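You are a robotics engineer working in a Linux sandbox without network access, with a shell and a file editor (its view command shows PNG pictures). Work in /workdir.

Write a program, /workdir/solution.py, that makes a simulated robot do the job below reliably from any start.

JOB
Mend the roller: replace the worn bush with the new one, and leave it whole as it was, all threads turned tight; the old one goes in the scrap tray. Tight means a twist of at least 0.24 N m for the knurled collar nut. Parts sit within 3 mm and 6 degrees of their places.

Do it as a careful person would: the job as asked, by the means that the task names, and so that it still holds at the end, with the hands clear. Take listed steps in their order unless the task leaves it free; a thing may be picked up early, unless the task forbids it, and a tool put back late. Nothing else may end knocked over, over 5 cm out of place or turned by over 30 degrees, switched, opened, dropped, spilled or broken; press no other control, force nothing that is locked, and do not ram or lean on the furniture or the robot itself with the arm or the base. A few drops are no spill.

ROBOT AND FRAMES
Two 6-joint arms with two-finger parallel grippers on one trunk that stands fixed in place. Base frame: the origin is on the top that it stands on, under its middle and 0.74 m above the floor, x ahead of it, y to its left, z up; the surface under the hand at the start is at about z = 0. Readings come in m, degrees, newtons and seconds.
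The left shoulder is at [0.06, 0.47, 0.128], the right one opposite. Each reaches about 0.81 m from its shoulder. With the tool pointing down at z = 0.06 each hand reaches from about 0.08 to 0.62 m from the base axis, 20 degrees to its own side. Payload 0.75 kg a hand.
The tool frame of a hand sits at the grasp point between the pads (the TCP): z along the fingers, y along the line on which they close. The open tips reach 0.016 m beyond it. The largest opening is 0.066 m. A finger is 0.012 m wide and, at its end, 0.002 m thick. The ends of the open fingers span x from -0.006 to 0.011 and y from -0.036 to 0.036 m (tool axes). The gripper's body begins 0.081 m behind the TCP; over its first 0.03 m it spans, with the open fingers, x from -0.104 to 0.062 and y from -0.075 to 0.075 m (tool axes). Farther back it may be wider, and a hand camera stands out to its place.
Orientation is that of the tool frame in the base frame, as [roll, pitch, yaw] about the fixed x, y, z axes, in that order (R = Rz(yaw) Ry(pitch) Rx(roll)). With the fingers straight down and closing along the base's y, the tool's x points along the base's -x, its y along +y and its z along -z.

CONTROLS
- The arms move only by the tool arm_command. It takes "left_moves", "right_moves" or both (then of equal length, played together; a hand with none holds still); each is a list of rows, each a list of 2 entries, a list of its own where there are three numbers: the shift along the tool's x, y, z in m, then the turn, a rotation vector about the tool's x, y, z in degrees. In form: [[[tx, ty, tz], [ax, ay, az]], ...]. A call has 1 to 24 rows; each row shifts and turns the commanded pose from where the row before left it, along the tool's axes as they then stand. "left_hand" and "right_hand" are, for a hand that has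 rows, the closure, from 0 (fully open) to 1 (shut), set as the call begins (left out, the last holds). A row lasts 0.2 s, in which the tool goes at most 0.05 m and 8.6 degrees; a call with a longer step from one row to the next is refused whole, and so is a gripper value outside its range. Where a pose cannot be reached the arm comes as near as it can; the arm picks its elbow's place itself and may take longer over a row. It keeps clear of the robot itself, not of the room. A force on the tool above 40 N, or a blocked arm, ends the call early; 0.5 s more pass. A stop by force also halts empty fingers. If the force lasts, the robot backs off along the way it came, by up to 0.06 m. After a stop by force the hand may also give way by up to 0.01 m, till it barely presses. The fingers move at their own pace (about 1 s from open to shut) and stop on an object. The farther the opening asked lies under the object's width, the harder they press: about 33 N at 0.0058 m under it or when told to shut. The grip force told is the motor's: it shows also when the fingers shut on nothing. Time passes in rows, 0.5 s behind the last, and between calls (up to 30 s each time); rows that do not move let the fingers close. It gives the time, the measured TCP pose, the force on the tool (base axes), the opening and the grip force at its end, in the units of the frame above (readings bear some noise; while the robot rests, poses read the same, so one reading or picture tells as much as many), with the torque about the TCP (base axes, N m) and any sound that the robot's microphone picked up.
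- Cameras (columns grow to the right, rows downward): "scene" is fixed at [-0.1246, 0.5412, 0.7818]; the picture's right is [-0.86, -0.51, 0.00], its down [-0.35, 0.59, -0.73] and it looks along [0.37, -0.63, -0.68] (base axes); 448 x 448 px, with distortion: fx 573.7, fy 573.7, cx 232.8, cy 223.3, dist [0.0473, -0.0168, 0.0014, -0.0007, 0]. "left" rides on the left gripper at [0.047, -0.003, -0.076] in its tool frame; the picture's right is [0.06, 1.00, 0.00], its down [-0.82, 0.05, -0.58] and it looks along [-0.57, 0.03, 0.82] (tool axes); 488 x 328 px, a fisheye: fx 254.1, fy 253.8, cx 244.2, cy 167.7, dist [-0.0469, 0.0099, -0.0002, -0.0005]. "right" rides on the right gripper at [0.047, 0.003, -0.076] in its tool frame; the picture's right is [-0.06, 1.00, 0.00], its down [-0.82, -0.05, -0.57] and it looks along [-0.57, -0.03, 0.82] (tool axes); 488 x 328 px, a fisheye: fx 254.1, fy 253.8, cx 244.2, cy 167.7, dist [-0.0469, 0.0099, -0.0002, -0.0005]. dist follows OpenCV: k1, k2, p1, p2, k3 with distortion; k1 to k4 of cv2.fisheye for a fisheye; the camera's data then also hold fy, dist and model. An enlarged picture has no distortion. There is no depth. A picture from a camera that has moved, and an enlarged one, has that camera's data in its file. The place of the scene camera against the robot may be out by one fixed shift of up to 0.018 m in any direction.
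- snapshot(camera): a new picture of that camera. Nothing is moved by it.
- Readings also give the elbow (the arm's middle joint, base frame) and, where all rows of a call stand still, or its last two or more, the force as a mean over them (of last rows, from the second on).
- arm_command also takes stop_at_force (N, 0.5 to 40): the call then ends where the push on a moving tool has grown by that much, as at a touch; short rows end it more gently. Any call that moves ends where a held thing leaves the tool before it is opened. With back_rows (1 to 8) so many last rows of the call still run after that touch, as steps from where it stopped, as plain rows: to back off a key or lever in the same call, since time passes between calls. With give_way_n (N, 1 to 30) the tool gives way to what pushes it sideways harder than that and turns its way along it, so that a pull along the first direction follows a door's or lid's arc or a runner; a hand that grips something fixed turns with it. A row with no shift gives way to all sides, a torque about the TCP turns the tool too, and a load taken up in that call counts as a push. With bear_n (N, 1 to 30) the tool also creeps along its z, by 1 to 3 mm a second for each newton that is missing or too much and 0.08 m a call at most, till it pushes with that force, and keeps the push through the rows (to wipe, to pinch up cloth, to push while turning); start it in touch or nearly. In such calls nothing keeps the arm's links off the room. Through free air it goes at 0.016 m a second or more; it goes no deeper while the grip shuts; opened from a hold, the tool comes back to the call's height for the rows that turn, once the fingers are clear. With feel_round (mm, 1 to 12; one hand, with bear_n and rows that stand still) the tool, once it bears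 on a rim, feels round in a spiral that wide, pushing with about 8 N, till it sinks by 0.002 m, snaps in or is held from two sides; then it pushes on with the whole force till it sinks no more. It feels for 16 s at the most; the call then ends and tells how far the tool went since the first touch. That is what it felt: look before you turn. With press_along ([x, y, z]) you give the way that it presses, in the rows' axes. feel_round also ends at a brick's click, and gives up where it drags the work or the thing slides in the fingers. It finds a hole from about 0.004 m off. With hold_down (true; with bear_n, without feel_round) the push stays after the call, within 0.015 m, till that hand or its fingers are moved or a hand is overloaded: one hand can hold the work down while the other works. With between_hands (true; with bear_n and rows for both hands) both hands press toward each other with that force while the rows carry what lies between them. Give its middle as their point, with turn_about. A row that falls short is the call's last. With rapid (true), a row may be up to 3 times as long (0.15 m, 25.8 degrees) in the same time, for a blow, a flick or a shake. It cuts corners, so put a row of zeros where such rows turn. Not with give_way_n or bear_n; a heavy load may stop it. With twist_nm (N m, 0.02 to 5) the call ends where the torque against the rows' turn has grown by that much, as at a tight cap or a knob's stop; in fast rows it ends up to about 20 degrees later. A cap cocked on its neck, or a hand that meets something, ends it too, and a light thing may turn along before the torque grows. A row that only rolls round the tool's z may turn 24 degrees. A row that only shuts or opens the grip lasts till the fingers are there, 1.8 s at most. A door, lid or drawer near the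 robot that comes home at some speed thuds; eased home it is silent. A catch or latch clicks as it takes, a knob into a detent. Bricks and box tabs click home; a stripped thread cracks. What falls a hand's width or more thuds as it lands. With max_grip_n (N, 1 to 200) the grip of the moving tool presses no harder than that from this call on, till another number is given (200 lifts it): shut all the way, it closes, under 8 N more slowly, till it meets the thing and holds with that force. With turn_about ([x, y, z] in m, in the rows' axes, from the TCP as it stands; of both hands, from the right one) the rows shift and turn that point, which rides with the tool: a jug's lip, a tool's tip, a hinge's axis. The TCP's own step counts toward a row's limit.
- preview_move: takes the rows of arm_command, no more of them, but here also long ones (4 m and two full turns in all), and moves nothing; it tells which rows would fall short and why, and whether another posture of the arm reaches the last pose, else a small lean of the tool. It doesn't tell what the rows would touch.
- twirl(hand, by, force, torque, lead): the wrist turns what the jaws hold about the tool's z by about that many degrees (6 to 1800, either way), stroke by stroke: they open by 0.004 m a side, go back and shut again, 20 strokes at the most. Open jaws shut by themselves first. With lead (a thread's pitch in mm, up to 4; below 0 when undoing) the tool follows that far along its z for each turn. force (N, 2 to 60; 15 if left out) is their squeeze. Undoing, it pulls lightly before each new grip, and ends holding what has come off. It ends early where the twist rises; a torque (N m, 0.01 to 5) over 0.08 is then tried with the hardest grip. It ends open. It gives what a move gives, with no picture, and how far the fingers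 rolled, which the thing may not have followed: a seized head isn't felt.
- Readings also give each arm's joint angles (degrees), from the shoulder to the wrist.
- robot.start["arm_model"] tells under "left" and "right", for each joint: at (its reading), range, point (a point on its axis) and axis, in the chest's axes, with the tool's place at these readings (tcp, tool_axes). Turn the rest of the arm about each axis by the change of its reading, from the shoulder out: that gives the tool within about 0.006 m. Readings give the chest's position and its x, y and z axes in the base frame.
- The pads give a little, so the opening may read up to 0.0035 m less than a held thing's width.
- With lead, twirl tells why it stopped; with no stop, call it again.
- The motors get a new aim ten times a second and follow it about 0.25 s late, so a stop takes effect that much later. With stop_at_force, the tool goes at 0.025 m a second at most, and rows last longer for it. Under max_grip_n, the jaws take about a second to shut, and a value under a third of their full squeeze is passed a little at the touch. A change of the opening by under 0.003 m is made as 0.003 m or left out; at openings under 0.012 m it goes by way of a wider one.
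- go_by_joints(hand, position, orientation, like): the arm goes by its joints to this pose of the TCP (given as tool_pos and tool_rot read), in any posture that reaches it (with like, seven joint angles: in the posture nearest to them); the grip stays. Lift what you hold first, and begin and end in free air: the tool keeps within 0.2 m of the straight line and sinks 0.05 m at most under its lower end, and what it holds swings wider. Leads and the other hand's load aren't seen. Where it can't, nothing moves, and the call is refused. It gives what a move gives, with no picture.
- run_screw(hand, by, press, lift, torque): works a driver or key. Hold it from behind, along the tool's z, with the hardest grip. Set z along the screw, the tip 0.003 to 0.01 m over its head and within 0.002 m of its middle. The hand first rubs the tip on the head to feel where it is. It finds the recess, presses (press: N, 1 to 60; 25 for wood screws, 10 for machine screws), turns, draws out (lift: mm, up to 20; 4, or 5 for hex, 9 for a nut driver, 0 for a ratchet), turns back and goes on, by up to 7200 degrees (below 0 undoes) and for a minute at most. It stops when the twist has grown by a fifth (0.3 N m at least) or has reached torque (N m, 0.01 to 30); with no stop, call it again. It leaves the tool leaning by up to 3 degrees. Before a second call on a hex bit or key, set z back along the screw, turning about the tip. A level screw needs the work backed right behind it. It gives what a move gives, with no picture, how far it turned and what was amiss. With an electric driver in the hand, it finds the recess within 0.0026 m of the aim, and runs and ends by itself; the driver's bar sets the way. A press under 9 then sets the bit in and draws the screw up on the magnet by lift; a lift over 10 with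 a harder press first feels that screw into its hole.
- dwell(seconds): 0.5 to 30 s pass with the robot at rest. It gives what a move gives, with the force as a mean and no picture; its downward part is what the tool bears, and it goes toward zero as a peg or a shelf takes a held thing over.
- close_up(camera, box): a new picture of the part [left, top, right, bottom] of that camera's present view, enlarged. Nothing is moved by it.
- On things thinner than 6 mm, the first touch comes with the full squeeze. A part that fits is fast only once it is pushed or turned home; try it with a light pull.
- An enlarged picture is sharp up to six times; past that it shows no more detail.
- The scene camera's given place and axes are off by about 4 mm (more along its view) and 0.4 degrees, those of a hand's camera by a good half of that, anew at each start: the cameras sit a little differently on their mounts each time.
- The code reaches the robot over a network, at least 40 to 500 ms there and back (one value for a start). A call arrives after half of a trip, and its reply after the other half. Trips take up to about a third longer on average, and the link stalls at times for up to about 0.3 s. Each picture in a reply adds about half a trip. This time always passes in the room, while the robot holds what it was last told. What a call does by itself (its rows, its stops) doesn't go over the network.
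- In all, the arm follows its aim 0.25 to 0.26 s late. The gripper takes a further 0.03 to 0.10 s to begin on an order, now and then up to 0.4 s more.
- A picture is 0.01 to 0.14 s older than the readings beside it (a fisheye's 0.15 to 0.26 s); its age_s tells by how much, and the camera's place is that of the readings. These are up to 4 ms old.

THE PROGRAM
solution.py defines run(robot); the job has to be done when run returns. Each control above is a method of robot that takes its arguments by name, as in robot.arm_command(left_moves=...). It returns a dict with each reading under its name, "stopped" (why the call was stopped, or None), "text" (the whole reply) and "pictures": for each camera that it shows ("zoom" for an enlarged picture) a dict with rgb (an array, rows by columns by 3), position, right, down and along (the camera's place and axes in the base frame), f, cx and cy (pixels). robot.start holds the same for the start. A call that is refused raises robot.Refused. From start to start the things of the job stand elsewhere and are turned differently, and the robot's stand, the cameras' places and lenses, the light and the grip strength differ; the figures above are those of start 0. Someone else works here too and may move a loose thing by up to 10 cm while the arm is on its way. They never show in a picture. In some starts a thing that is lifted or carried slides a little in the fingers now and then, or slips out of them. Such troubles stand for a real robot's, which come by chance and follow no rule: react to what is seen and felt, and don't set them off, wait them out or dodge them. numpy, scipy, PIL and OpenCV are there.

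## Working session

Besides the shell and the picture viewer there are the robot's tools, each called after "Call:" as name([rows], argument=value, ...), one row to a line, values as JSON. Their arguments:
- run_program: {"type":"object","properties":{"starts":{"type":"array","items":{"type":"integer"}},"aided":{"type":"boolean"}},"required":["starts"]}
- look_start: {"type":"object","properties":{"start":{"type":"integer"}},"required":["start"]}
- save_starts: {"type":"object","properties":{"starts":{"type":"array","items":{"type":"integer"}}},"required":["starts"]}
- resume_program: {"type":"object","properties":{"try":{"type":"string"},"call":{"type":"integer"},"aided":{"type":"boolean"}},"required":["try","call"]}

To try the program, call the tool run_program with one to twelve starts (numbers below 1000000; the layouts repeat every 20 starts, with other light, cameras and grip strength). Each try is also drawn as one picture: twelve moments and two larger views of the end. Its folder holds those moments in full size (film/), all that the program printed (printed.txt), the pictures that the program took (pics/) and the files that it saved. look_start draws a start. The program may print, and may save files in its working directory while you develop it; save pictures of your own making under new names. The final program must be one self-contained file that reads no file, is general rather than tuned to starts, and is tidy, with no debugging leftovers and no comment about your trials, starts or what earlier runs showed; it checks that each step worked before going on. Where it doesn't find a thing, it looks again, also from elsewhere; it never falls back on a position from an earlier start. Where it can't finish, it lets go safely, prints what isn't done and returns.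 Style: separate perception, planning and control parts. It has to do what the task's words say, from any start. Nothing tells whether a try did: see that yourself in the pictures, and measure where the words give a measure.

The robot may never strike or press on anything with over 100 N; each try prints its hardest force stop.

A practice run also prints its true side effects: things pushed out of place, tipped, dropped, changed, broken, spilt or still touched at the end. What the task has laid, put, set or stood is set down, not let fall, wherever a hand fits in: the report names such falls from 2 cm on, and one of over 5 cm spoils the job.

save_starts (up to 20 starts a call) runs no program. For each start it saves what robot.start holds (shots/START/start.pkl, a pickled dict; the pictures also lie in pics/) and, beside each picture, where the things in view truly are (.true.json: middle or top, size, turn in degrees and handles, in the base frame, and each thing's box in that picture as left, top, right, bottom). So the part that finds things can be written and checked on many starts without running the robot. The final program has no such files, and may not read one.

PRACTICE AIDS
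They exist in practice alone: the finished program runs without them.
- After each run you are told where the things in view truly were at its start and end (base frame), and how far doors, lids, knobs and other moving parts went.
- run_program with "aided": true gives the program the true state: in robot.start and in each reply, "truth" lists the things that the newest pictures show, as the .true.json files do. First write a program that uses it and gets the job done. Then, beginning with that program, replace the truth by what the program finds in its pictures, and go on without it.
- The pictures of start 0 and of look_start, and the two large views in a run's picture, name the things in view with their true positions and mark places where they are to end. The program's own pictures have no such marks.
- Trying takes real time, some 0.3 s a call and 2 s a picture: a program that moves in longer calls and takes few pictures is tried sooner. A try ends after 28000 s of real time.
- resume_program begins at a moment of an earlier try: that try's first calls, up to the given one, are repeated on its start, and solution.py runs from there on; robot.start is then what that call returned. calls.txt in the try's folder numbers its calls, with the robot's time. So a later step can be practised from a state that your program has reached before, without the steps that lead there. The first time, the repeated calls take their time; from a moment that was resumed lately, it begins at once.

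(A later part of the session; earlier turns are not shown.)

```bash
cd /workdir; cat src/c_view.py
```

```text
# ---------------------------------------------------------------------------------------------
# Perception
# ---------------------------------------------------------------------------------------------

POSSIBLE, FAINT, CLEAR, GOOD, SURE = 0.25, 0.34, 0.42, 0.48, 0.6  # how well a part's outlines match the picture


class View:
    """A picture with its lens and the pose that the robot gives for its camera."""

    def __init__(self, picture):
        self.rgb = np.asarray(picture["rgb"], np.float32)
        self.height, self.width = self.rgb.shape[:2]
        self.focal = np.array([picture["f"], picture.get("fy", picture["f"])])
        self.centre = np.array([picture["cx"], picture["cy"]])
        self.dist = np.asarray(picture.get("dist", np.zeros(5)), float)
        self.fisheye = picture.get("model") == "fisheye"
        self.given = pose(from_axes([picture[k] for k in ("right", "down", "along")]), picture["position"])
        self.camera = self.given
        self.grains = {}
        self.clear = np.zeros((self.height, self.width), np.uint8)
        self.clear[2:-2, 2:-2] = 1
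        self.unexplained = np.ones_like(self.clear)
        if self.fisheye:
            v, u = np.indices(self.clear.shape)
            self.clear[np.hypot(u - self.centre[0], v - self.centre[1]) > 0.505 * self.width] = 0

    def project(self, points, camera=None):
        x, y, z = np.moveaxis(apply(inv(self.camera if camera is None else camera), points), -1, 0)
        k = self.dist
        if self.fisheye:
            r = np.maximum(np.hypot(x, y), 1e-9)
            t = np.minimum(np.arctan2(r, z), 1.7)
            g = t * (1 + t**2 * (k[0] + t**2 * (k[1] + t**2 * (k[2] + t**2 * k[3])))) / r
            a, b = x * g, y * g
        else:
            a, b = x / np.maximum(z, 1e-3), y / np.maximum(z, 1e-3)
            r2 = np.minimum(a * a + b * b, 1.5)
            g = 1 + r2 * (k[0] + r2 * (k[1] + r2 * k[4]))
            a, b = (a * g + 2 * k[2] * a * b + k[3] * (r2 + 2 * a * a),
                    b * g + k[2] * (r2 + 2 * b * b) + 2 * k[3] * a * b)
        return np.stack([a, b], -1) * self.focal + self.centre

    def shows(self, pixels):
        u, v = np.moveaxis(np.round(np.clip(pixels, 0, [self.width - 1, self.height - 1])).astype(int), -1, 0)
        return self.clear[v, u] > 0

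    def sample(self, pixels, layer=None):
        flat = np.clip(pixels, -9, 9999).reshape(-1, 2).astype(np.float32)
        pad = -len(flat) % 512
        grid = np.vstack([flat, np.zeros((pad, 2), np.float32)]).reshape(-1, 512, 2)
        image = self.rgb if layer is None else layer
        out = cv2.remap(image, grid, None, cv2.INTER_LINEAR, borderMode=cv2.BORDER_REPLICATE)
        return out.reshape((-1,) + image.shape[2:])[:len(flat)].reshape(pixels.shape[:-1] + image.shape[2:])

    def outline(self, corners, camera=None):
        """The picture's polygon round a convex body."""
        t = np.linspace(0, 1, 7)[:, None, None, None]
        dense = (corners[:, None] * t + corners[None] * (1 - t)).reshape(-1, 3)
        return cv2.convexHull(np.round(self.project(dense, camera)).astype(np.int32))

    @cached_property
    def tints(self):
        """Colour ratios against those of the wooden top, which takes out the light and the colour cast."""
        ratios = colour_ratios(cv2.GaussianBlur(self.rgb, (0, 0), 0.8))
        red, yellow, light = np.moveaxis(ratios, -1, 0)
        woody = (self.clear > 0) & (red > 0.06) & (red < 0.42) & (yellow > 0.2) & (yellow < 0.75) & (light > 4.5)
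        return ratios - (np.median(ratios[woody], 0) if woody.sum() > 300 else np.float32([0.2, 0.42, 5.2]))

    def grain(self, blur):
        """The direction of the edges at each pixel, as a vector of doubled angle that is 1 long at a clear edge."""
        if blur not in self.grains:
            logs = cv2.GaussianBlur(np.log(self.rgb + 25), (0, 0), 0.7)
            du, dv = (cv2.Sobel(logs, -1, *order, scale=1 / 8) for order in ((1, 0), (0, 1)))
            doubled = np.stack([np.sum(du * du - dv * dv, -1), np.sum(2 * du * dv, -1)], -1)
            doubled /= np.sum(du * du + dv * dv, -1)[..., None] + 0.025**2
            self.grains[blur] = cv2.GaussianBlur(doubled * self.unexplained[..., None], (0, 0), blur)
        return self.grains[blur]

    def discount(self, solids):
        """Leave the edges of these upright convex bodies, each given by its corners, out of the grain."""
        for corners in solids:
            top = corners[corners[:, 2] > corners[:, 2].mean()]
            cv2.polylines(self.unexplained, [self.outline(corners), self.outline(top)], True, 0, 5)
        self.grains = {}

    def hide(self, corners, camera=None):
        cv2.fillConvexPoly(self.clear, self.outline(corners, camera), 0)

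    def hide_fingers(self, mount, opening):
        for side in (1, -1):
            self.hide((FINGER_HULL + [0, opening / 2, 0]) * [1, side, 1], mount)


# Points on a model's edges: place, direction along the edge, the way out of the body across it,
# and the colour change expected on going out (zeros: any change).
Edges = namedtuple("Edges", "points along outward change")


def join(*sets):
    return Edges(*(np.concatenate(column) for column in zip(*sets)))


def pick(edges, chosen):
    return Edges(*(column[chosen] for column in edges))


def ring(centre, radius, count, change):
    angle = np.arange(count) * 2 * np.pi / count
    out = np.c_[np.cos(angle), np.sin(angle), np.zeros(count)]
    return Edges(centre + radius * out, np.cross(UP, out), out, np.tile(np.asarray(change, float), (count, 1)))


def line(a, b, outward, count, change, span=(0.03, 0.97)):
    a, b = np.asarray(a, float), np.asarray(b, float)
    t = np.linspace(*span, count)[:, None]
    return Edges(a + (b - a) * t, *(np.tile(np.asarray(v, float), (count, 1)) for v in (unit(b - a), outward, change)))


def behind(eye, points, cylinders):
    """Which points are hidden from the eye by upright cylinders (x, y, radius, low, high)."""
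    d = points - eye
    a = np.maximum(d[:, 0] ** 2 + d[:, 1] ** 2, 1e-12)
    dz = np.where(np.abs(d[:, 2]) < 1e-9, 1e-9, d[:, 2])
    hidden = np.zeros(len(points), bool)
    for x, y, radius, low, high in cylinders:
        off = eye[:2] - (x, y)
        b = d[:, :2] @ off
        square = b * b - a * (off @ off - radius**2)
        root = np.sqrt(np.maximum(square, 0))
        ends = np.sort([(low - eye[2]) / dz, (high - eye[2]) / dz], axis=0)
        first = np.maximum(np.maximum((-b - root) / a, ends[0]), 0)
        hidden |= (square > 0) & (first < np.minimum(np.minimum((-b + root) / a, ends[1]), 0.995))
    return hidden


def edge_normals(view, edges, camera):
    pixels = view.project(edges.points, camera)
    along = view.project(edges.points + 1e-4 * edges.along, camera) - pixels
    normal = unit(np.c_[along[:, 1], -along[:, 0]])
    out = view.project(edges.points + 1e-4 * edges.outward, camera) - pixels
    return pixels, normal * np.where(np.sum(normal * out, 1) < 0, -1, 1)[:, None]


def edge_profiles(view, pixels, normal, change, reach):
    """How strongly the picture changes, in the expected way, at offsets along each normal."""
    offsets = np.arange(-reach - 1.5, reach + 1.51, 0.5)
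    across = pixels[:, None] + offsets[None, :, None] * normal[:, None]
    sideways = normal[:, None, ::-1] * [-1, 1]
    colour = sum(view.sample(across + k * sideways) for k in (-1, 0, 1)) / 3
    slope = (colour[:, 4:] - colour[:, :-4] + colour[:, 3:-1] - colour[:, 1:-3]) / 3
    signed = np.einsum("nmc,nc->nm", slope, change)
    return offsets[2:-2], np.where(change.any(1)[:, None], signed, np.linalg.norm(slope, axis=2))


def seek_edges(view, edges, camera, reach, least=7.0):
    """For each model point, the nearest strong edge across it: which were found, where, and their normals."""
    pixels, normal = edge_normals(view, edges, camera)
    offsets, strength = edge_profiles(view, pixels, normal, edges.change, reach)
    best = np.argmax((strength * np.exp(-0.5 * (offsets / (1.2 * reach)) ** 2))[:, 1:-1], 1) + 1
    before, peak, after = (strength[np.arange(len(best)), best + k] for k in (-1, 0, 1))
    shift = offsets[best] + 0.5 * np.clip(0.5 * (before - after) / np.minimum(before - 2 * peak + after, -1e-6), -1, 1)
    found = (peak >= np.maximum(before, after)) & (peak > least)
    return found, (pixels + shift[:, None] * normal)[found], normal[found]


Fit = namedtuple("Fit", "x share count weight")


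def fit_edges(view, edges_for, camera_at, spread, reaches, x=None, masked=True, least=7.0):
    """Fit the parameters x of camera_at(x), the camera's pose in a model's frame, to the model's edges.

    spread is how far each parameter may be expected to lie from zero. The fit's share tells how many of
    the visible model points lie on an edge of the picture, its weight how well x is pinned down.
    """
    spread = np.asarray(spread, float)
    x = np.zeros(len(spread)) if x is None else x
    for reach in reaches:
        camera = camera_at(x)
        edges = edges_for(camera[:3, 3])
        if masked:
            edges = pick(edges, view.shows(view.project(edges.points, camera)))
        if len(edges.points) < 8:
            return Fit(x, 0.0, 0, np.diag(spread**-2.0))
        found, pixels, normal = seek_edges(view, edges, camera, reach, least)
        points, scale = edges.points[found], max(0.4, reach / 5)

        def misfit(y):
            return np.r_[np.sum((view.project(points, camera_at(y)) - pixels) * normal, 1), 2 * scale * y / spread]

        x, weight = robust_fit(misfit, x, scale, prior=len(x), rounds=2)
    good = int(np.sum(np.abs(misfit(x)[:len(points)]) < 0.8))
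    return Fit(x, good / len(edges.points), good, weight / (2 * scale) ** 2)


def fit_mount(view, given, opening):
    """The hand camera's true pose in its tool frame, from where the fingers show in its picture."""
    tip, heel, back, inner = FINGER_CORNERS + [0, opening / 2, 0]
    sets = []
    for side in (1, -1):
        flip = np.array([1, side, 1])
        sets += [line(tip * flip, back * flip, [1, 0, 1], 16, BRIGHTER, (0.08, 0.8)),
                 line(tip * flip, heel * flip, [0, -side, 0], 8, BRIGHTER, (0.2, 0.8)),
                 line(heel * flip, inner * flip, [0, -side, 0], 16, BRIGHTER, (0.08, 0.95))]
    edges = join(*sets)
    spread = [0.0025] * 3 + [0.2 * DEG] * 3
    fit = fit_edges(view, lambda eye: edges, lambda x: nudged(given, x), spread, (16, 12, 8, 5, 3, 2), masked=False)
    return nudged(given, fit.x), fit.share


def colour_ratios(rgb):
    """log(R/G), log(G/B) and log brightness."""
    logs = np.log(np.asarray(rgb, np.float32) + 6)
    return np.stack([logs[..., 0] - logs[..., 1], logs[..., 1] - logs[..., 2], logs[..., :2].mean(-1)], -1)


def is_orange(tint):
    red, yellow, light = np.moveaxis(tint, -1, 0)
    return (red > 0.3) & (red < 1.15) & (yellow + 0.42 > 0.35 * (red + 0.2)) & (yellow < 0.2 + 0.75 * red) & (light > -1.2)


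def roller_solids(stack):
    solids = [(0, DISC_Y, DISC_RADIUS - 0.001, 0, DISC_RIM - 0.001), (0, DIE_Y, DIE_RADIUS - 0.001, 0, DIE_RIM - 0.001)]
    return solids + [(0, 0, radius, 0, top) for radius, top in stack]


def roller_edges(eye, stack):
    """The roller's outlines that can be seen from the eye, in the roller's frame."""
    corners = [(PLATE_HALF, PLATE_Y[0]), (PLATE_HALF, PLATE_Y[1]), (-PLATE_HALF, PLATE_Y[1]), (-PLATE_HALF, PLATE_Y[0])]
    sets = []
    for a, b, out in zip(corners, corners[1:] + corners[:1], ([1, 0, 0], [0, 1, 0], [-1, 0, 0], [0, -1, 0])):
        z = PLATE_RIM if np.dot(out[:2], eye[:2] - a) < 0 else PLATE_FOOT
        sets.append(line([*a, z], [*b, z], out, 45, LESS_RED))
    for rim in (ring([0, DISC_Y, DISC_RIM], DISC_RADIUS, 140, WARMER), ring([0, DIE_Y, DIE_RIM], DIE_RADIUS, 70, BRIGHTER)):
        sets.append(pick(rim, np.sum(rim.outward * (eye - rim.points), 1) < 0))
    edges = join(*sets)
    return pick(edges, ~behind(eye, edges.points, roller_solids(stack)))


def is_red(tint):
    red, yellow, _ = np.moveaxis(tint, -1, 0)
    return (red > 0.45) & (yellow + 0.42 < 0.1 + 0.4 * red)


def is_white(tint):
    red, yellow, light = np.moveaxis(tint, -1, 0)
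    return (red < -0.04) & (red > -0.25) & (yellow < -0.12) & (light > -0.55)


def is_wood(tint):
    red, yellow, light = np.moveaxis(tint, -1, 0)
    return (np.abs(red - 0.02) < 0.09) & (np.abs(yellow - 0.02) < 0.13) & (light > -0.7)


CELL = 0.005
TABLE = np.stack(np.meshgrid(np.arange(-0.35, 0.75, CELL), np.arange(-0.6, 0.7, CELL), [0.0], indexing="ij"), -1)[:, :, 0]


def from_above(view, layer, height):
    """A layer of the picture laid out on the table's grid at some height; zero where nothing shows."""
    pixels = view.project(TABLE + np.multiply.outer(height, UP))
    return (view.sample(pixels, layer.astype(np.float32)) * view.shows(pixels)).astype(np.float32)


def match_pattern(plan, pattern, yaws, allowed=True):
    """Where on the table, and how turned, pattern(x, y) matches the plan best, and how well (1 at best)."""
    u, v = np.meshgrid(*[np.arange(-48, 49) * CELL] * 2, indexing="ij")
    best = (None, -np.inf)
    for yaw in yaws:
        weights = pattern(np.cos(yaw) * u + np.sin(yaw) * v, np.cos(yaw) * v - np.sin(yaw) * u)
        weights = (weights / weights[weights > 0].sum()).astype(np.float32)
        score = np.where(allowed, cv2.filter2D(plan, -1, weights, borderType=cv2.BORDER_CONSTANT), -1)
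        at = np.unravel_index(np.argmax(score), score.shape)
        if score[at] > best[1]:
            best = (pose(turn(UP * yaw), TABLE[at]), float(score[at]))
    return best


def search_plate(view):
    """The roller's two possible rough poses from the orange of its plate, and how well that matches."""
    def pattern(x, y):
        outside = np.maximum(np.abs(x) - PLATE_HALF, np.abs(y) - (PLATE_Y[1] - DISC_Y))
        return np.where((outside < 0) & (np.hypot(x, y) > DISC_RADIUS), 1.0, np.where(outside < 0.025, -0.7, 0.0))

    middle, score = match_pattern(from_above(view, is_orange(view.tints), 0.02), pattern, np.arange(-90, 90, 6) * DEG)
    return [middle @ pose(turn(UP * flip)) @ pose(p=[0, -DISC_Y, 0]) for flip in (0, np.pi)], score


def search_tray(view, allowed, last=None):
    """The pose of the red tray's middle, and how well it matches; what the view leaves open stays as it last was."""
    def pattern(x, y):
        outside = np.maximum(np.abs(x) - TRAY_HALF[0], np.abs(y) - TRAY_HALF[1])
        return np.where(outside < 0, 1.0, np.where(outside < 0.03, -0.4, 0.0))

    def fit_rim(guess):
        tray = lambda x: nudged(guess, np.r_[x[:2], 0, 0, 0, x[2]])
        fit = fit_edges(view, lambda eye: rim, lambda x: inv(tray(x)) @ view.camera, [0.008, 0.008, 5 * DEG], (12, 8, 4, 2))
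        return tray(fit.x), fit.share + 0.08 * (guess is last)

    plan = from_above(view, is_red(view.tints) - 1.0 * is_wood(view.tints), 0.8 * TRAY_RIM)
    rough, score = match_pattern(plan, pattern, np.arange(0, 180, 9) * DEG, allowed)
    corners = [[*(np.array(signs) * TRAY_HALF), TRAY_RIM] for signs in ((1, -1), (1, 1), (-1, 1), (-1, -1))]
    rim = join(*(line(a, b, unit(np.add(a, b) * [1, 1, 0]), 25, LESS_RED, (0.1, 0.9)) for a, b in zip(corners, corners[1:] + corners[:1])))
    guesses = [rough] + [last] * (last is not None and bool(distance(last[:3, 3], rough[:3, 3]) < 0.04))
    return best_match([(rough, 0.4)] + [fit_rim(guess) for guess in guesses])[0], score


def search_leaflet(views, allowed):
    """The pose of the middle of the leaflet's foot, x away from the robot, and how well it matches."""
    def pattern(x, y):
        board = (x > 0) & (x < 0.035) & (np.abs(y) < LEAFLET_HALF)
        return np.where(board, 1.0, np.where((x > -0.025) & (x < 0.02) & (np.abs(y) < LEAFLET_HALF + 0.04), -1.0, 0.0))

    plans = np.array([from_above(view, is_white(view.tints) - 1.0 * is_wood(view.tints), 0.0) for view in views])
    plan = np.where(plans.min(0) < -0.5, -0.6, 0.6 * plans.max(0)).astype(np.float32)
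    return match_pattern(plan, pattern, np.arange(-45, 46, 3) * DEG, allowed)


def part_edges(part, eye):
    """The rims and side outlines of a part that can be seen from the eye, in the part's frame."""
    sets = [ring([0, 0, z], r, int(2400 * r) + 16, ANY) for r, z in np.vstack([part.outer, part.inner]) if r > 0]
    distance, bearing = np.hypot(*eye[:2]), np.arctan2(eye[1], eye[0])
    for (r, low), (next_r, high) in zip(part.outer, part.outer[1:]):
        if r == next_r and r < distance:
            for angle in bearing + np.arccos(r / distance) * np.array([1, -1]):
                out = np.array([np.cos(angle), np.sin(angle), 0])
                sets.append(line(r * out + UP * low, r * out + UP * high, out, int(400 * (high - low)) + 1, ANY, (0.1, 0.9)))
    edges = join(*sets)
    steps = np.geomspace(0.0003, 0.06, 24)[:, None, None]
    return pick(edges, ~part.contains(edges.points + steps * unit(eye - edges.points)).any(0))


def rib_edges(part, eye):
    """Points on the ribs of a knurled part where its wall squarely faces the eye, in the part's frame."""
    wall = join(*(ring([0, 0, z], part.radius, 48, ANY) for z in np.linspace(0.4, 0.85, 5) * part.height))
    wall = pick(wall, (np.sum(wall.outward * unit(eye - wall.points), 1) > 0.72) & part.ribbed)
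    return Edges(wall.points, np.cross(wall.outward, wall.along), wall.along, wall.change)


def outline_scores(view, part, guess, shifts, blur):
    """How well the part's outlines follow the picture's, for each shift of the guessed pose."""
    camera = inv(guess) @ view.camera
    edges = join(part_edges(part, camera[:3, 3]), rib_edges(part, camera[:3, 3]))
    normal = edge_normals(view, edges, camera)[1]
    wanted = np.c_[normal[:, 0] ** 2 - normal[:, 1] ** 2, 2 * normal[:, 0] * normal[:, 1]]
    pixels = view.project(apply(guess, edges.points) + shifts[:, None])
    seen = view.shows(pixels)
    agreement = np.sum(view.sample(pixels, view.grain(blur)) * wanted, -1) * seen
    return agreement.sum(1) / np.maximum(seen.sum(1), 0.7 * len(wanted))


def match_part(view, part, guess, shifts, blur):
    """The shifted pose at which the part's outlines follow the picture's best, and how well."""
    score = outline_scores(view, part, guess, shifts, blur)
    return pose(p=shifts[np.argmax(score)]) @ guess, float(score.max())


def fit_part(view, part, guess, freedom):
    """Fit a part's pose closely; the columns of freedom are the nudges by which it may be off."""
    fit = fit_edges(view, lambda eye: part_edges(part, eye), lambda x: inv(nudged(guess, freedom @ x)) @ view.camera,
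                    np.ones(freedom.shape[1]), (3, 2, 1.5), least=4.0)
    return match_part(view, part, nudged(guess, freedom @ fit.x), np.zeros((1, 3)), 0.7)


def part_tint(view, part, place):
    """The usual tint of the part's surface where the view shows it."""
    eye = (inv(place) @ view.camera)[:3, 3]
    wall = (part.outer[-1, 0] + part.inner[-1, 0]) / 2
    rings = [(wall, part.height), (wall, 0)] + [(np.interp(z, *part.outer.T[::-1]), z) for z in part.height * np.array([0.6])]
    points = np.vstack([ring([0, 0, z], r, 40, ANY).points for r, z in rings])
    pixels = view.project(apply(place, points))
    seen = view.shows(pixels) & ~part.contains(points + 0.001 * unit(eye - points))
    return np.median(view.sample(pixels[seen], view.tints), 0) if seen.sum() > 5 else np.full(3, np.nan)


def locate_roller(view):
    """The roller's pose and how well it fits a fixed camera's view, whose own pose is corrected to agree with it."""
    stack = [(SLEEVE.radius, NUT.seat), (NUT.radius, CAP.seat)]
    candidates, score = search_plate(view)
    fits = []
    for roller in candidates:
        camera_at = lambda x, roller=roller: inv(nudged(roller, np.r_[x[:2], 0, 0, 0, x[2]])) @ nudged(view.given, x[3:])
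        spread = [0.02, 0.02, 5 * DEG] + [0.008] * 3 + [0.4 * DEG] * 3
        fits.append((fit_edges(view, lambda eye: roller_edges(eye, stack), camera_at, spread, (12, 8, 5, 3, 2)), roller))
    fit, roller = max(fits, key=lambda pair: pair[0].share)
    note("roller", score, fit)
    view.camera = nudged(view.given, fit.x[3:])
    return nudged(roller, np.r_[fit.x[:2], 0, 0, 0, fit.x[2]]), fit.share


def has_tint(tint, part):
    return np.all((tint > part.tint[0]) & (tint < part.tint[1]), -1)


def refine_part(view, part, guess, span, step=0.0015):
    """The pose of a part that rests within span of the guess, and how well its outlines match."""
    place = match_part(view, part, guess, grid((-span, span), (-span, span), step), 1.2)[0]
    return fit_part(view, part, place, np.diag([0.002, 0.002, 0.0005, 0, 0, 6 * DEG * lean(guess)])[:, [0, 1, 2, 5]])


def merit(match):
    """A match's score, with an allowance for a part's underside, whose many fine outlines never all show."""
    return match[1] + 0.1 * (topple(match[0]) > 170 * DEG)


def recognise(view, part, guess, span):
    """Like refine_part, but the match counts half unless the colour is the part's too."""
    place, score = refine_part(view, part, guess, span)
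    return place, score * (1.0 if has_tint(part_tint(view, part, place), part) else 0.5)


def colour_overlap(view, part, place):
    """How well a convex part's shape and the patch of its colour cover each other in the picture."""
    hull = cv2.convexHull(view.project(apply(place, part.skin)).astype(np.float32))[:, 0]
    corner, step = hull.min(0) - 5, (np.ptp(hull, axis=0).max() + 10) / 128
    pixels = corner + step * np.indices((128, 128)).T
    shape = cv2.fillConvexPoly(np.zeros((128, 128), np.uint8), np.round((hull - corner) / step).astype(np.int32), 1) > 0
    patch, seen = has_tint(view.sample(pixels, view.tints), part), view.shows(pixels)
    return np.sum(shape & patch & seen) / max(np.sum((shape | patch) & seen), 1)


def refine_anyhow(view, part, guess, span):
    """Like refine_part, but the part may also be turned another way; the squat cap's colour helps to tell which."""
    spot = np.array([*part.middle(guess)[:2], part.extent(guess)[0]])
    others = [recognise(view, part, part.resting(spot, R), span) for R in part.postures()]
    matches = [refine_part(view, part, guess, span)] + [match for match in others if match[1] > CLEAR]
    return max(matches, key=lambda match: merit(match) + (2 * colour_overlap(view, part, match[0]) if part is CAP else 0))


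def best_match(matches):
    return max(matches, key=lambda match: match[1], default=(None, 0.0))


def foreign(view, bench):
    """Which pixels show neither the table's wood nor the roller's plate."""
    plate = np.zeros_like(view.clear)
    cv2.fillConvexPoly(plate, view.outline(apply(bench.roller, PLATE_CORNERS)), 1)
    return ~is_wood(view.tints) & ~(is_orange(view.tints) & (cv2.dilate(plate, np.ones((5, 5))) > 0))


def likely_spots(view, part, bench):
    """Spots where something of about the part's colour and size shows that is none of the known things, and how clearly."""
    ground, eye = bench.ground(TABLE), view.camera[:3, 3]
    surface = TABLE + np.multiply.outer(ground, UP)
    rays = surface + UP * part.height / 2 - eye
    known = behind(eye, eye + 1.5 * rays.reshape(-1, 3), bench.cylinders() + [0, 0, 0.004, -1, 0.003]).reshape(ground.shape)
    for share in np.linspace(0.4, 1, 8):
        passed = eye + share * rays * np.minimum(eye[2] / -rays[..., 2:], 2)
        known |= (bench.from_leaflet(passed) < 0) | (bench.from_robot(passed) < 0) | (bench.from_edge(passed) < 0.012)
    alike = from_above(view, has_tint(view.tints, part) & foreign(view, bench), ground + part.height / 2)
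    vacant = (bench.room(surface + UP * 0.008, [part, "tray"]) > 0.002) & (bench.from_edge(surface) > 0.01)
    near, far = (cv2.GaussianBlur(alike * ~known, (0, 0), size * part.radius / CELL) for size in (0.6, 1.8))
    blobs = near - far
    peaks = (blobs == cv2.dilate(blobs, np.ones((7, 7)))) & (blobs > 0.03) & vacant
    return sorted(zip(surface[peaks], blobs[peaks]), key=lambda peak: -peak[1])[:6]


def search_standing(view, part, bench):
    """The likeliest pose in the whole view of a part that stands upright, and how well it matches."""
    return best_match(recognise(view, part, pose(p=spot), 0.018) for spot, _ in likely_spots(view, part, bench))


def search_fallen(view, part, bench):
    """Points at which the view may show a part that has come to rest anyhow, and how clearly."""
    guesses = [(spot + UP * part.height / 2, 2 * strength) for spot, strength in likely_spots(view, part, bench)]
    view.discount(bench.solids())
    shifts, found = grid((-0.015, 0.015), (-0.015, 0.015), 0.003), []
    for tile in apply(bench.roller, grid((-0.09, 0.09), np.add(PLATE_Y, (0.005, 0)), 0.03)):
        spot = bench.on_ground(tile)
        if view.shows(view.project(spot)):
            found.append(best_match(match_part(view, part, part.resting(spot, R), shifts, 2.0) for R in part.postures()))
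    for place, _ in sorted(found, key=lambda match: -match[1])[:6]:
        place, score = recognise(view, part, part.resting(bench.on_ground(part.middle(place)), place[:3, :3]), 0.006)
        if bench.room(part.middle(place)) > 0.004:
            guesses.append((part.middle(place), score))
    return guesses


def fit_fallen(views, part, near, bench):
    """The pose of a part that rests or leans anyhow near a point, and how well it matches these close views.

    Each view may place it a little differently, since the hand's pose is less well known away from the roller.
    """
    for view in views:
        view.discount(bench.solids())
    colours = [np.float32(0.5 * has_tint(view.tints, part) + 0.5 * ~is_wood(view.tints)) for view in views]

    def scores(place, shifts, blur):
        body = apply(place, part.skin[::5]) + shifts[:, None]
        return [outline_scores(view, part, place, shifts, blur) + 0.5 * (view.sample(view.project(body), colour).mean(1) - 0.9)
                for view, colour in zip(views, colours)]

    def best(place, shifts, blur, slack):
        apart = np.linalg.norm(shifts[:, None] - shifts, axis=2) / slack
        score = np.mean([np.max(each - 0.03 * apart**2, 1) for each in scores(place, shifts, blur)], 0)
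        return pose(p=shifts[np.argmax(score)]) @ place, float(score.max())

    def roughly(R):
        place, around = part.resting(near * [1, 1, 0], R), grid((-0.027, 0.027), (-0.027, 0.027), 0.003)
        skin = apply(place, part.skin) + around[:, None]
        return best(place, around + np.outer(np.max(bench.ground(skin) - skin[..., 2], 1), UP), 2.2, 0.003)

    def closely(place, tilts):
        cube = (grid((-3, 3), (-3, 3), 1)[:, None] + np.outer(np.arange(-1, 2), UP)).reshape(-1, 3)
        for step, swing, blur in ((0.002, 7, 1.6), (0.001, 4, 1.1), (0.001, 2, 0.8)):
            pivot = pose(p=part.middle(place))
            turned = [pivot @ pose(turn(tilt * swing * DEG)) @ inv(pivot) @ place for tilt in tilts(place)]
            place, score = best_match(best(guess, cube * step, blur, 0.002) for guess in turned)
        return place, score * (1.0 if any(has_tint(part_tint(view, part, place), part) for view in views) else 0.5)

    def likeliest(attitudes, tilts):
        return [closely(place, tilts) for place, _ in sorted(map(roughly, attitudes), key=merit)[-5:]]

    resting = likeliest(part.postures(), lambda place: np.outer([-1, 0, 1], UP))
    leaning = likeliest(part.attitudes(15 * DEG), lambda place: grid((-1, 1), (-1, 1), 1) @ place[:3, :3].T)
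    propped = [(place, score - 0.06) for place, score in leaning
               if topple(place) < 170 * DEG and bench.room(apply(place, part.skin)).min() < 0.008]
    return max(resting + propped, key=merit)


def find_on_pin(view, part, roller, lowest, highest):
    """The pose of a part whose foot is between two heights on the pin, and how well it matches."""
    return match_part(view, part, raised(roller, lowest), grid((0, 0), (0, highest - lowest), 0.0005, (0, 2)), 1.0)


def measure_held(view, part, guess):
    """A held part's pose in the tool frame, where it may have slid or swung between the fingers."""
    matches = []
    for slide, swing in ((0.006, 12), (0.014, 32)):
        shifts = grid((-slide, slide), (-slide, slide + 0.006), 0.001, (0, 2))
        rough = [match_part(view, part, nudged(guess, np.r_[0, 0, 0, 0, tilt * DEG, 0]), shifts, 1.2) for tilt in range(-swing, swing + 1, 4)]
        best = max(rough, key=lambda match: match[1] - 8 * np.linalg.norm(gap(guess, match[0]) * [1, 1, 1, 0.02, 0.02, 0]))[0]
        matches.append(fit_part(view, part, best, np.diag([0.002, 0.001, 0.002, 0.3 * DEG, 3 * DEG, 0.3 * DEG])))
        if matches[-1][1] > CLEAR:
            break
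    return best_match(matches)


def is_bare(view, spot, radius):
    """Whether the view shows nothing but the table's wood round a spot."""
    shifts = grid((-radius, radius), (-radius, radius), 0.003)
    pixels = view.project(spot + shifts[np.linalg.norm(shifts, axis=1) < radius])
    return np.mean(view.shows(pixels) & ~is_wood(view.sample(pixels, view.tints))) < 0.2
```

```bash
cd /workdir; cat src/d_plan.py
```

```text
# ---------------------------------------------------------------------------------------------
# Planning
# ---------------------------------------------------------------------------------------------

HOVER = 0.055
TILTS = (-55 * DEG, 40 * DEG)  # how far the hand can tilt, back and forth, with its fingers at the table


def from_cylinder(points, centre, radius, top):
    return np.maximum(distance(points, centre) - radius, points[..., 2] - top)


def from_box(points, frame, half, top):
    local = apply(inv(frame), points)
    return np.maximum(np.max(np.abs(local[..., :2]) - half, -1), local[..., 2] - top)


def from_rod(points, a, b, radius):
    along = np.clip((points - a) @ (b - a) / ((b - a) @ (b - a)), 0, 1)
    return np.linalg.norm(points - a - along[..., None] * (b - a), axis=-1) - radius


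def hand_points(opening):
    """Points over the outside of the fingers, the gripper's body and the wrist, in the tool frame."""
    fingers = [(x, 500 * opening + y, z) for xs, ys, z in (((-2, 9), (1, 3), 16), ((-7, 12), (1, 11), 0), ((-14, 16), (3, 20), -20),
                                                           ((-22, 22), (5, 42), -45)) for x in xs for y in ys]
    body = [(x, y, z) for z in (-81, -111, -150) for x, y in ((-104, 0), (-104, 30), (-75, 50), (-45, 75), (0, 75), (40, 75),
                                                              (55, 45), (66, 15), (0, 0), (-50, 0), (0, 40), (40, 0))]
    wrist = [(x, 30, z) for x in (-30, 30) for z in (-190, -230)]
    half = np.array(fingers + body + wrist) / 1000
    return np.vstack([half, half * [1, -1, 1]])


def endwise(held):
    """Whether a part at this pose in the tool frame has its ends between the fingers."""
    return abs(held[1, 2]) > 0.7


def between_pads(part, held):
    """Whether the fingers can be holding a part that is at this pose in the tool frame."""
    return from_rod(PAD, *apply(held, [0 * UP, part.height * UP]), 0.012 + part.radius * endwise(held)) < 0


def opening_for(part, held=np.eye(4), spare=0.024):
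    return min((part.height if endwise(held) else part.width) + spare, WIDEST)


def between(a, b, t, spin):
    """The pose a share t of the way from a to b, turning by spin about the vertical."""
    rest = gap(pose(turn(UP * spin) @ a[:3, :3], a[:3, 3]), b)
    return nudged(pose(turn(UP * spin * t) @ a[:3, :3], a[:3, 3]), rest * t)


def upright(T):
    """The same pose of the tool, but with the fingers straight down."""
    return pose(facing(heading(T)), T[:3, 3])


def above(T, height):
    """The tool's pose, raised so that its lowest point is no lower than the height."""
    return raised(T, max(0.0, height - apply(T, hand_points(WIDEST))[:, 2].min()))


def holding(part, place, yaw, tilt=0.0):
    """The tool's pose for gripping a part that rests at this pose."""
    if tilt == 0 and place[2, 2] > 0.9:
        return pose(facing(yaw), place[:3, 3]) @ pose(p=[-part.hold[0], 0, -part.hold[1]])
    by_the_ends = endwise(inv(pose(facing(yaw))) @ place)
    waist = apply(place, UP * (part.height / 2 if by_the_ends else max(part.height / 2, part.hold[1] - 0.006)))
    return above(pose(facing(yaw, tilt), waist) @ pose(p=-PAD), part.extent(place)[0] + 0.0025)


def righting(part, held):
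    """The tilt of the hand that has the held part upright."""
    x, _, z = part.turned_up(held, -UP)[:3, 2]
    return np.pi / 2 if endwise(held) else np.arctan2(x, -z)


def setting_tilt(part, held):
    """The tilt of the hand for setting a held part down: upright if that can be done and matters, else as it will rest."""
    if endwise(held):
        return 0.0
    tilts = wrap(righting(part, held) + np.array([0, part.lying, -part.lying, np.pi]))
    if part is WORN_BUSH:
        return min(tilts, key=abs)
    return np.clip(next(tilt for tilt in tilts if TILTS[0] - 14 * DEG < tilt < TILTS[1] + 14 * DEG), *TILTS)


def still_toppled(part, held):
    """How far from upright a held part is when it has been set down, if that matters."""
    return 0.0 if part is WORN_BUSH else abs(wrap(righting(part, held) - setting_tilt(part, held)))


def setting(part, held, spot, yaw):
    """The tool's pose that has the held part resting on the spot, or as low as the fingers let it get."""
    R = facing(yaw, setting_tilt(part, held))
    return above(part.resting(spot, R @ held[:3, :3]) @ inv(held), spot[2])


def threading(part, held, foot, yaw):
    """The tool's pose that has the held part truly upright, with its foot there."""
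    held = part.turned_up(held, -UP)
    R = facing(yaw) @ turn(np.cross(held[:3, 2], -UP))
    return pose(R, foot - R @ held[:3, 3])


Grasp = namedtuple("Grasp", "pose room opening")


class Bench:
    """What rests where on the table and on the roller's pin, and the room that is left between."""

    def __init__(self, roller, shoulders):
        self.roller, self.shoulders = roller, shoulders
        self.stack = {part: raised(roller, part.seat) for part in AS_FOUND}
        self.places = {}
        self.tray = self.leaflet = None
        self.mast = np.zeros(3)
        self.unusable = []

    def on_pin(self, height):
        return self.roller[:3, 3] + UP * height

    def stack_solids(self):
        return [(SHANK_RADIUS, SHANK_TOP), (0.005, PIN_TOP)] + [(part.radius, part.extent(place)[1]) for part, place in self.stack.items()]

    def cylinders(self):
        """The round things that are known, as (x, y, radius, low, high)."""
        solids = [(apply(self.roller, [0, DISC_Y, 0]), DISC_RADIUS, PLATE_TOP, DISC_TOP),
                  (apply(self.roller, [0, DIE_Y, 0]), DIE_RADIUS, DISC_TOP, DIE_TOP),
                  (apply(self.roller, [0, DIE_Y, 0]), 0.011, DIE_TOP, DIE_TOP + 0.009), (self.mast, 0.05, 0, 0.115)]
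        solids += [(self.on_pin(0), radius, DISC_TOP, top) for radius, top in self.stack_solids()]
        solids += [(part.middle(place), part.footprint(place), *part.extent(place)) for part, place in self.places.items()]
        solids += [(shoulder, 0.11, 0, 0.03) for shoulder in self.shoulders]
        return np.array([(*centre[:2], *sizes) for centre, *sizes in solids])

    def solids(self):
        """The corners of the plate and of the round things."""
        round_things = [np.vstack([ring([x, y, z], radius, 36, ANY).points for z in heights]) for x, y, radius, *heights in self.cylinders()]
        return [apply(self.roller, PLATE_CORNERS)] + round_things

    def in_tray(self, point):
        return self.tray is not None and from_box(point, self.tray, TRAY_HALF, TRAY_RIM) < 0

    def ground(self, points):
        """The height of the surface under each point."""
        flat, disc, die = points * [1, 1, 0], apply(self.roller, [0, DISC_Y, 0]), apply(self.roller, [0, DIE_Y, 0])
        on_plate = from_box(flat, pose(self.roller[:3, :3], disc), (PLATE_HALF, PLATE_Y[1] - DISC_Y), 1) < 0
        return np.select([distance(flat, die) < DIE_RADIUS, distance(flat, disc) < DISC_RADIUS, on_plate, self.in_tray(flat)],
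                         [DIE_TOP, DISC_TOP, PLATE_TOP, TRAY_FLOOR], 0.0)

    def on_ground(self, point):
        return np.array([*point[:2], self.ground(point)])

    def from_edge(self, points):
        """How far in from the table's edge each point is."""
        return np.min(TOP_HALF - np.abs(apply(inv(self.roller), points)[..., :2]), -1)

    def from_roller(self, points):
        return np.min([from_box(points, self.roller @ pose(p=[0, DISC_Y, 0]), (PLATE_HALF, PLATE_Y[1] - DISC_Y), PLATE_TOP),
                       from_cylinder(points, apply(self.roller, [0, DISC_Y, 0]), DISC_RADIUS, DISC_TOP),
                       from_cylinder(points, apply(self.roller, [0, DIE_Y, 0]), DIE_RADIUS, DIE_TOP),
                       from_cylinder(points, apply(self.roller, [0, DIE_Y, 0]), 0.012, DIE_TOP + 0.009)], 0)

    def from_robot(self, points):
        gaps = [from_cylinder(points, self.mast, 0.058, 0.05), from_cylinder(points, self.mast, 0.046, 0.115),
                from_rod(points, self.mast + [-0.01, 0, 0.11], self.mast + [-0.22, 0, 0.7], 0.03)]
        for shoulder in self.shoulders:
            gaps += [from_cylinder(points, shoulder, 0.115, 0.03), from_cylinder(points, shoulder, 0.065, 0.2),
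                     from_box(points, pose(p=shoulder * [1, 1, 0] - [0.12, 0, 0]), (0.1, 0.06), 0.07)]
        return np.min(gaps, 0)

    def from_leaflet(self, points):
        if self.leaflet is None:
            return np.ones(points.shape[:-1])
        x, y, z = np.moveaxis(apply(inv(self.leaflet), points), -1, 0)
        face = z * np.sin(LEAFLET_LEAN) - x * np.cos(LEAFLET_LEAN) - 0.008
        return np.max([face, np.abs(y) - LEAFLET_HALF - 0.015, z - LEAFLET_TOP, x - 0.22], 0)

    def room(self, points, ignore=()):
        """How far each point is from the nearest thing, leaving out the parts, "pin" or "tray" named."""
        wall = TOP_HALF[0] - apply(inv(self.roller), points)[..., 0]
        gaps = [wall, self.from_roller(points), self.from_robot(points), self.from_leaflet(points)]
        gaps += [from_cylinder(points, part.middle(place), part.footprint(place), part.extent(place)[1])
                 for part, place in self.places.items() if part not in ignore]
        if "pin" not in ignore:
            gaps += [from_cylinder(points, self.roller[:3, 3], *solid) for solid in self.stack_solids()]
        if self.tray is not None and "tray" not in ignore:
            walls = from_box(points, self.tray, np.add(TRAY_HALF, 0.005), TRAY_RIM)
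            gaps.append(np.maximum(walls, -from_box(points, self.tray, np.subtract(TRAY_HALF, 0.008), 1)))
        return np.min(gaps, 0)

    def clearance(self, poses, points, ignore=()):
        """The least room round points that ride with the tool, for each pose."""
        poses = np.array(poses)
        return self.room(np.einsum("nij,mj->nmi", poses[:, :3, :3], points) + poses[:, None, :3, 3], ignore).min(1)

    def best_pose(self, chain, poses, costs, opening, ignore):
        """Of these poses, the cheapest that the hand can come down to with room to spare, and that room."""
        there, *over = (self.clearance([raised(T, z) for T in poses], hand_points(opening), ignore) for z in (0, 0.012, 0.035, 0.06))
        room = np.where(there < 0, there - 0.01, np.minimum(np.min(over, 0), there + 0.008))
        for i in np.argsort(costs - np.minimum(room, 0.015)):
            if chain.reaches(poses[i]) and chain.reaches(upright(raised(poses[i], HOVER))):
                return poses[i], room[i]
        return None, -np.inf

    def best_heading(self, chain, tool_at, opening, ignore, liked=0.0):
        """The pose tool_at(yaw) with room to spare whose heading is nearest the liked one, and that room."""
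        turns = np.arange(-180, 180, 15) * DEG
        return self.best_pose(chain, [tool_at(liked + angle) for angle in turns], 0.002 * np.abs(turns), opening, ignore)

    def best_grasp(self, chain, part, place, across=0.0, spare=0.024):
        """The best grasp of a part at this pose; a toppled part is taken at a tilt that lets the hand stand it up."""
        stays = place[2, 2] > 0.9 or part is WORN_BUSH
        yaws = np.arange(-180, 180, 15) * DEG if lean(place) < 0.15 else np.arctan2(*place[1::-1, 2]) + across + np.array([0, np.pi])
        poses, costs = [], []
        for tilt in np.array([0, -15, 15, -30, 30, 40, -45, -55]) * DEG:
            for yaw in yaws:
                poses.append(holding(part, place, yaw, tilt))
                left = still_toppled(part, inv(poses[-1]) @ place)
                costs.append(0.001 * abs(wrap(yaw)) + (0.02 if stays else 0.002) * abs(tilt) + 0.01 * left)
        opening = opening_for(part, inv(poses[0]) @ place, spare)
        return Grasp(*self.best_pose(chain, poses, np.array(costs), opening, [part]), opening)

    def grasp(self, chain, part):
        """How to take a loose part; where room is short the fingers open less, or take a lying part by its ends."""
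        place, grasps = self.places[part], []
        for across in [0.0] + [np.pi / 2] * bool(lean(place) > 0.9):
            for spare in (0.024, 0.016, 0.009):
                grasps.append(self.best_grasp(chain, part, place, across, spare))
                if grasps[-1].room > 0.001:
                    return grasps[-1]
        grasp = max(grasps, key=lambda grasp: grasp.room)
        if grasp.room < -0.018:
            raise Trouble(f"the hand has no room to take the {part.name}")
        return grasp

    def free_spots(self, part, chains, near, avoid=(), wanted=0.05):
        """Spots for a part that each of the arms reaches, those with the wanted room and near a point first."""
        spots = TABLE[::2, ::2].reshape(-1, 3)
        room = np.where(self.ground(spots) > 0, 0, self.room(spots, [part]))
        for other in [place[:3, 3] for p, place in self.places.items() if p is not part] + self.unusable + list(avoid):
            room = np.minimum(room, distance(spots, other) - 0.035)
        cost = distance(spots, near) + 8 * np.maximum(wanted - room, 0)
        cost += 4 * np.maximum(0.09 - self.from_robot(spots), 0) + 4 * np.maximum(0.1 - self.from_leaflet(spots), 0)
        usable = (room > part.radius + 0.008) & (self.from_edge(spots) > 0.08)
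        for chain in chains:
            usable &= (chain.spare_reach(spots + UP * 0.09) > 0) & (distance(spots, chain.shoulder) > 0.19)
        return spots[usable][np.argsort(cost[usable])]

    def parking(self, chain, part, held, taker, near, avoid=()):
        """The spot and the heading at which an arm is to set a held part down for the taker to take it up again.

        A part that the arm cannot yet stand up goes where its next grasp will right it further.
        """
        left = still_toppled(part, held)
        plain = abs(setting_tilt(part, held)) < 20 * DEG and left < 45 * DEG
        for spot in self.free_spots(part, [chain, taker], near, avoid, 0.05 if plain else 0.09)[:400 if plain else None:1 if plain else 5]:
            liked = 0.0 if plain else chain.bearing(spot) + np.pi / 2 * (not endwise(held))
            T, room = self.best_heading(chain, lambda yaw: setting(part, held, spot, yaw), WIDEST, [part], liked)
            if room > 0.01:
                grasp, room, _ = self.best_grasp(taker, part, T @ held)
                if room > 0.01 and (taker is not chain or still_toppled(part, inv(grasp) @ T @ held) < max(left - 45 * DEG, 20 * DEG)):
                    return spot, heading(T)
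        raise Trouble(f"there is no room to set the {part.name} down")

    def lookout(self, chain, target, yaw, height, points, aside=0.0):
        """A pose with room round it from which the hand's camera sees the target, that far to one side."""
        yaw = chain.bearing(target) + np.clip(wrap(yaw - chain.bearing(target)), -135 * DEG, 135 * DEG)
        spots = target * [1, 1, 0] + grid((-0.21, 0.21), (-0.21, 0.21), 0.03) @ turn(-UP * yaw) + UP * height
        spots = np.array([chain.within_reach(spot) for spot in spots])
        poses = [pose(facing(yaw), spot) for spot in spots]
        ahead, left, _ = ((spots - target) @ turn(UP * yaw)).T
        cost = np.hypot(2 * ahead, np.abs(left) - aside) + 30 * np.maximum(0.025 - self.clearance(poses, points), 0)
        cost += 10 * (distance(spots, chain.shoulder) < 0.2) + 10 * ~np.array([chain.reaches(T) for T in poses])
        return poses[np.argmin(cost + 0.05 * distance(spots, chain.shoulder))]

    def way(self, chain, start, goal, points):
        """Poses by which the hand, with these points riding on it, gets from start to goal with room to spare."""
        def cost(stops):
            samples = [between(a, b, t, chain.spin(a, b)) for a, b in zip([start] + stops, stops) for t in np.linspace(0, 1, 10)]
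            steps = np.linalg.norm(np.diff([T[:3, 3] for T in samples], axis=0), axis=1) + 0.002
            room = np.minimum(self.clearance(samples, points), [apply(T, points)[:, 2].min() - 0.025 for T in samples])
            room = np.minimum(room, [distance(T[:3, 3], chain.shoulder) - 0.14 for T in samples])
            round_the_back = np.abs(np.diff([chain.bearing(T[:3, 3]) for T in samples])).max() > np.pi
            return np.sum(steps * (1 + (np.maximum(0.025 - room[1:], 0) / 0.005) ** 2)) + 1000 * round_the_back

        options = [[goal]]
        for height in (0.1, 0.14, 0.17, 0.2, 0.25, 0.31):
            first, last = (chain.moved(T, [*T[:2, 3], max(height, T[2, 3])]) for T in (start, goal))
            options.append([first, last, goal])
            options += [[first, chain.moved(T, [x, (start[1, 3] + goal[1, 3]) / 2, height]), last, goal]
                        for x in (0.16, 0.22) for T in (start, goal)]
            bearings = np.linspace(chain.bearing(start[:3, 3]), chain.bearing(goal[:3, 3]), 4)
            drawn_in = [chain.shoulder * [1, 1, 0] + [0.24 * np.cos(a), 0.24 * np.sin(a), height] for a in bearings]
            options.append([first] + [chain.moved(first, spot) for spot in drawn_in] + [last, goal])
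        return min(options, key=cost)

    def stroke(self, chain):
        """The widest range of headings through which the hand can turn the nut."""
        yaws = np.arange(-155, 156, 10) * DEG + chain.bearing(self.roller[:3, 3])
        poses = [holding(NUT, raised(self.roller, NUT.seat), yaw) for yaw in yaws]
        room = self.clearance(poses, hand_points(NUT.width + 0.016), ["pin"])
        runs = [(i, j) for i in range(len(yaws)) for j in range(i + 6, min(i + 25, len(yaws)))]
        i, j = max(runs, key=lambda run: min(room[run[0]:run[1] + 1].min(), 0.02) + 0.0005 * (run[1] - run[0])
                   + 1e-5 * np.cos(yaws[run[1]]))
        return yaws[i], yaws[j]
```

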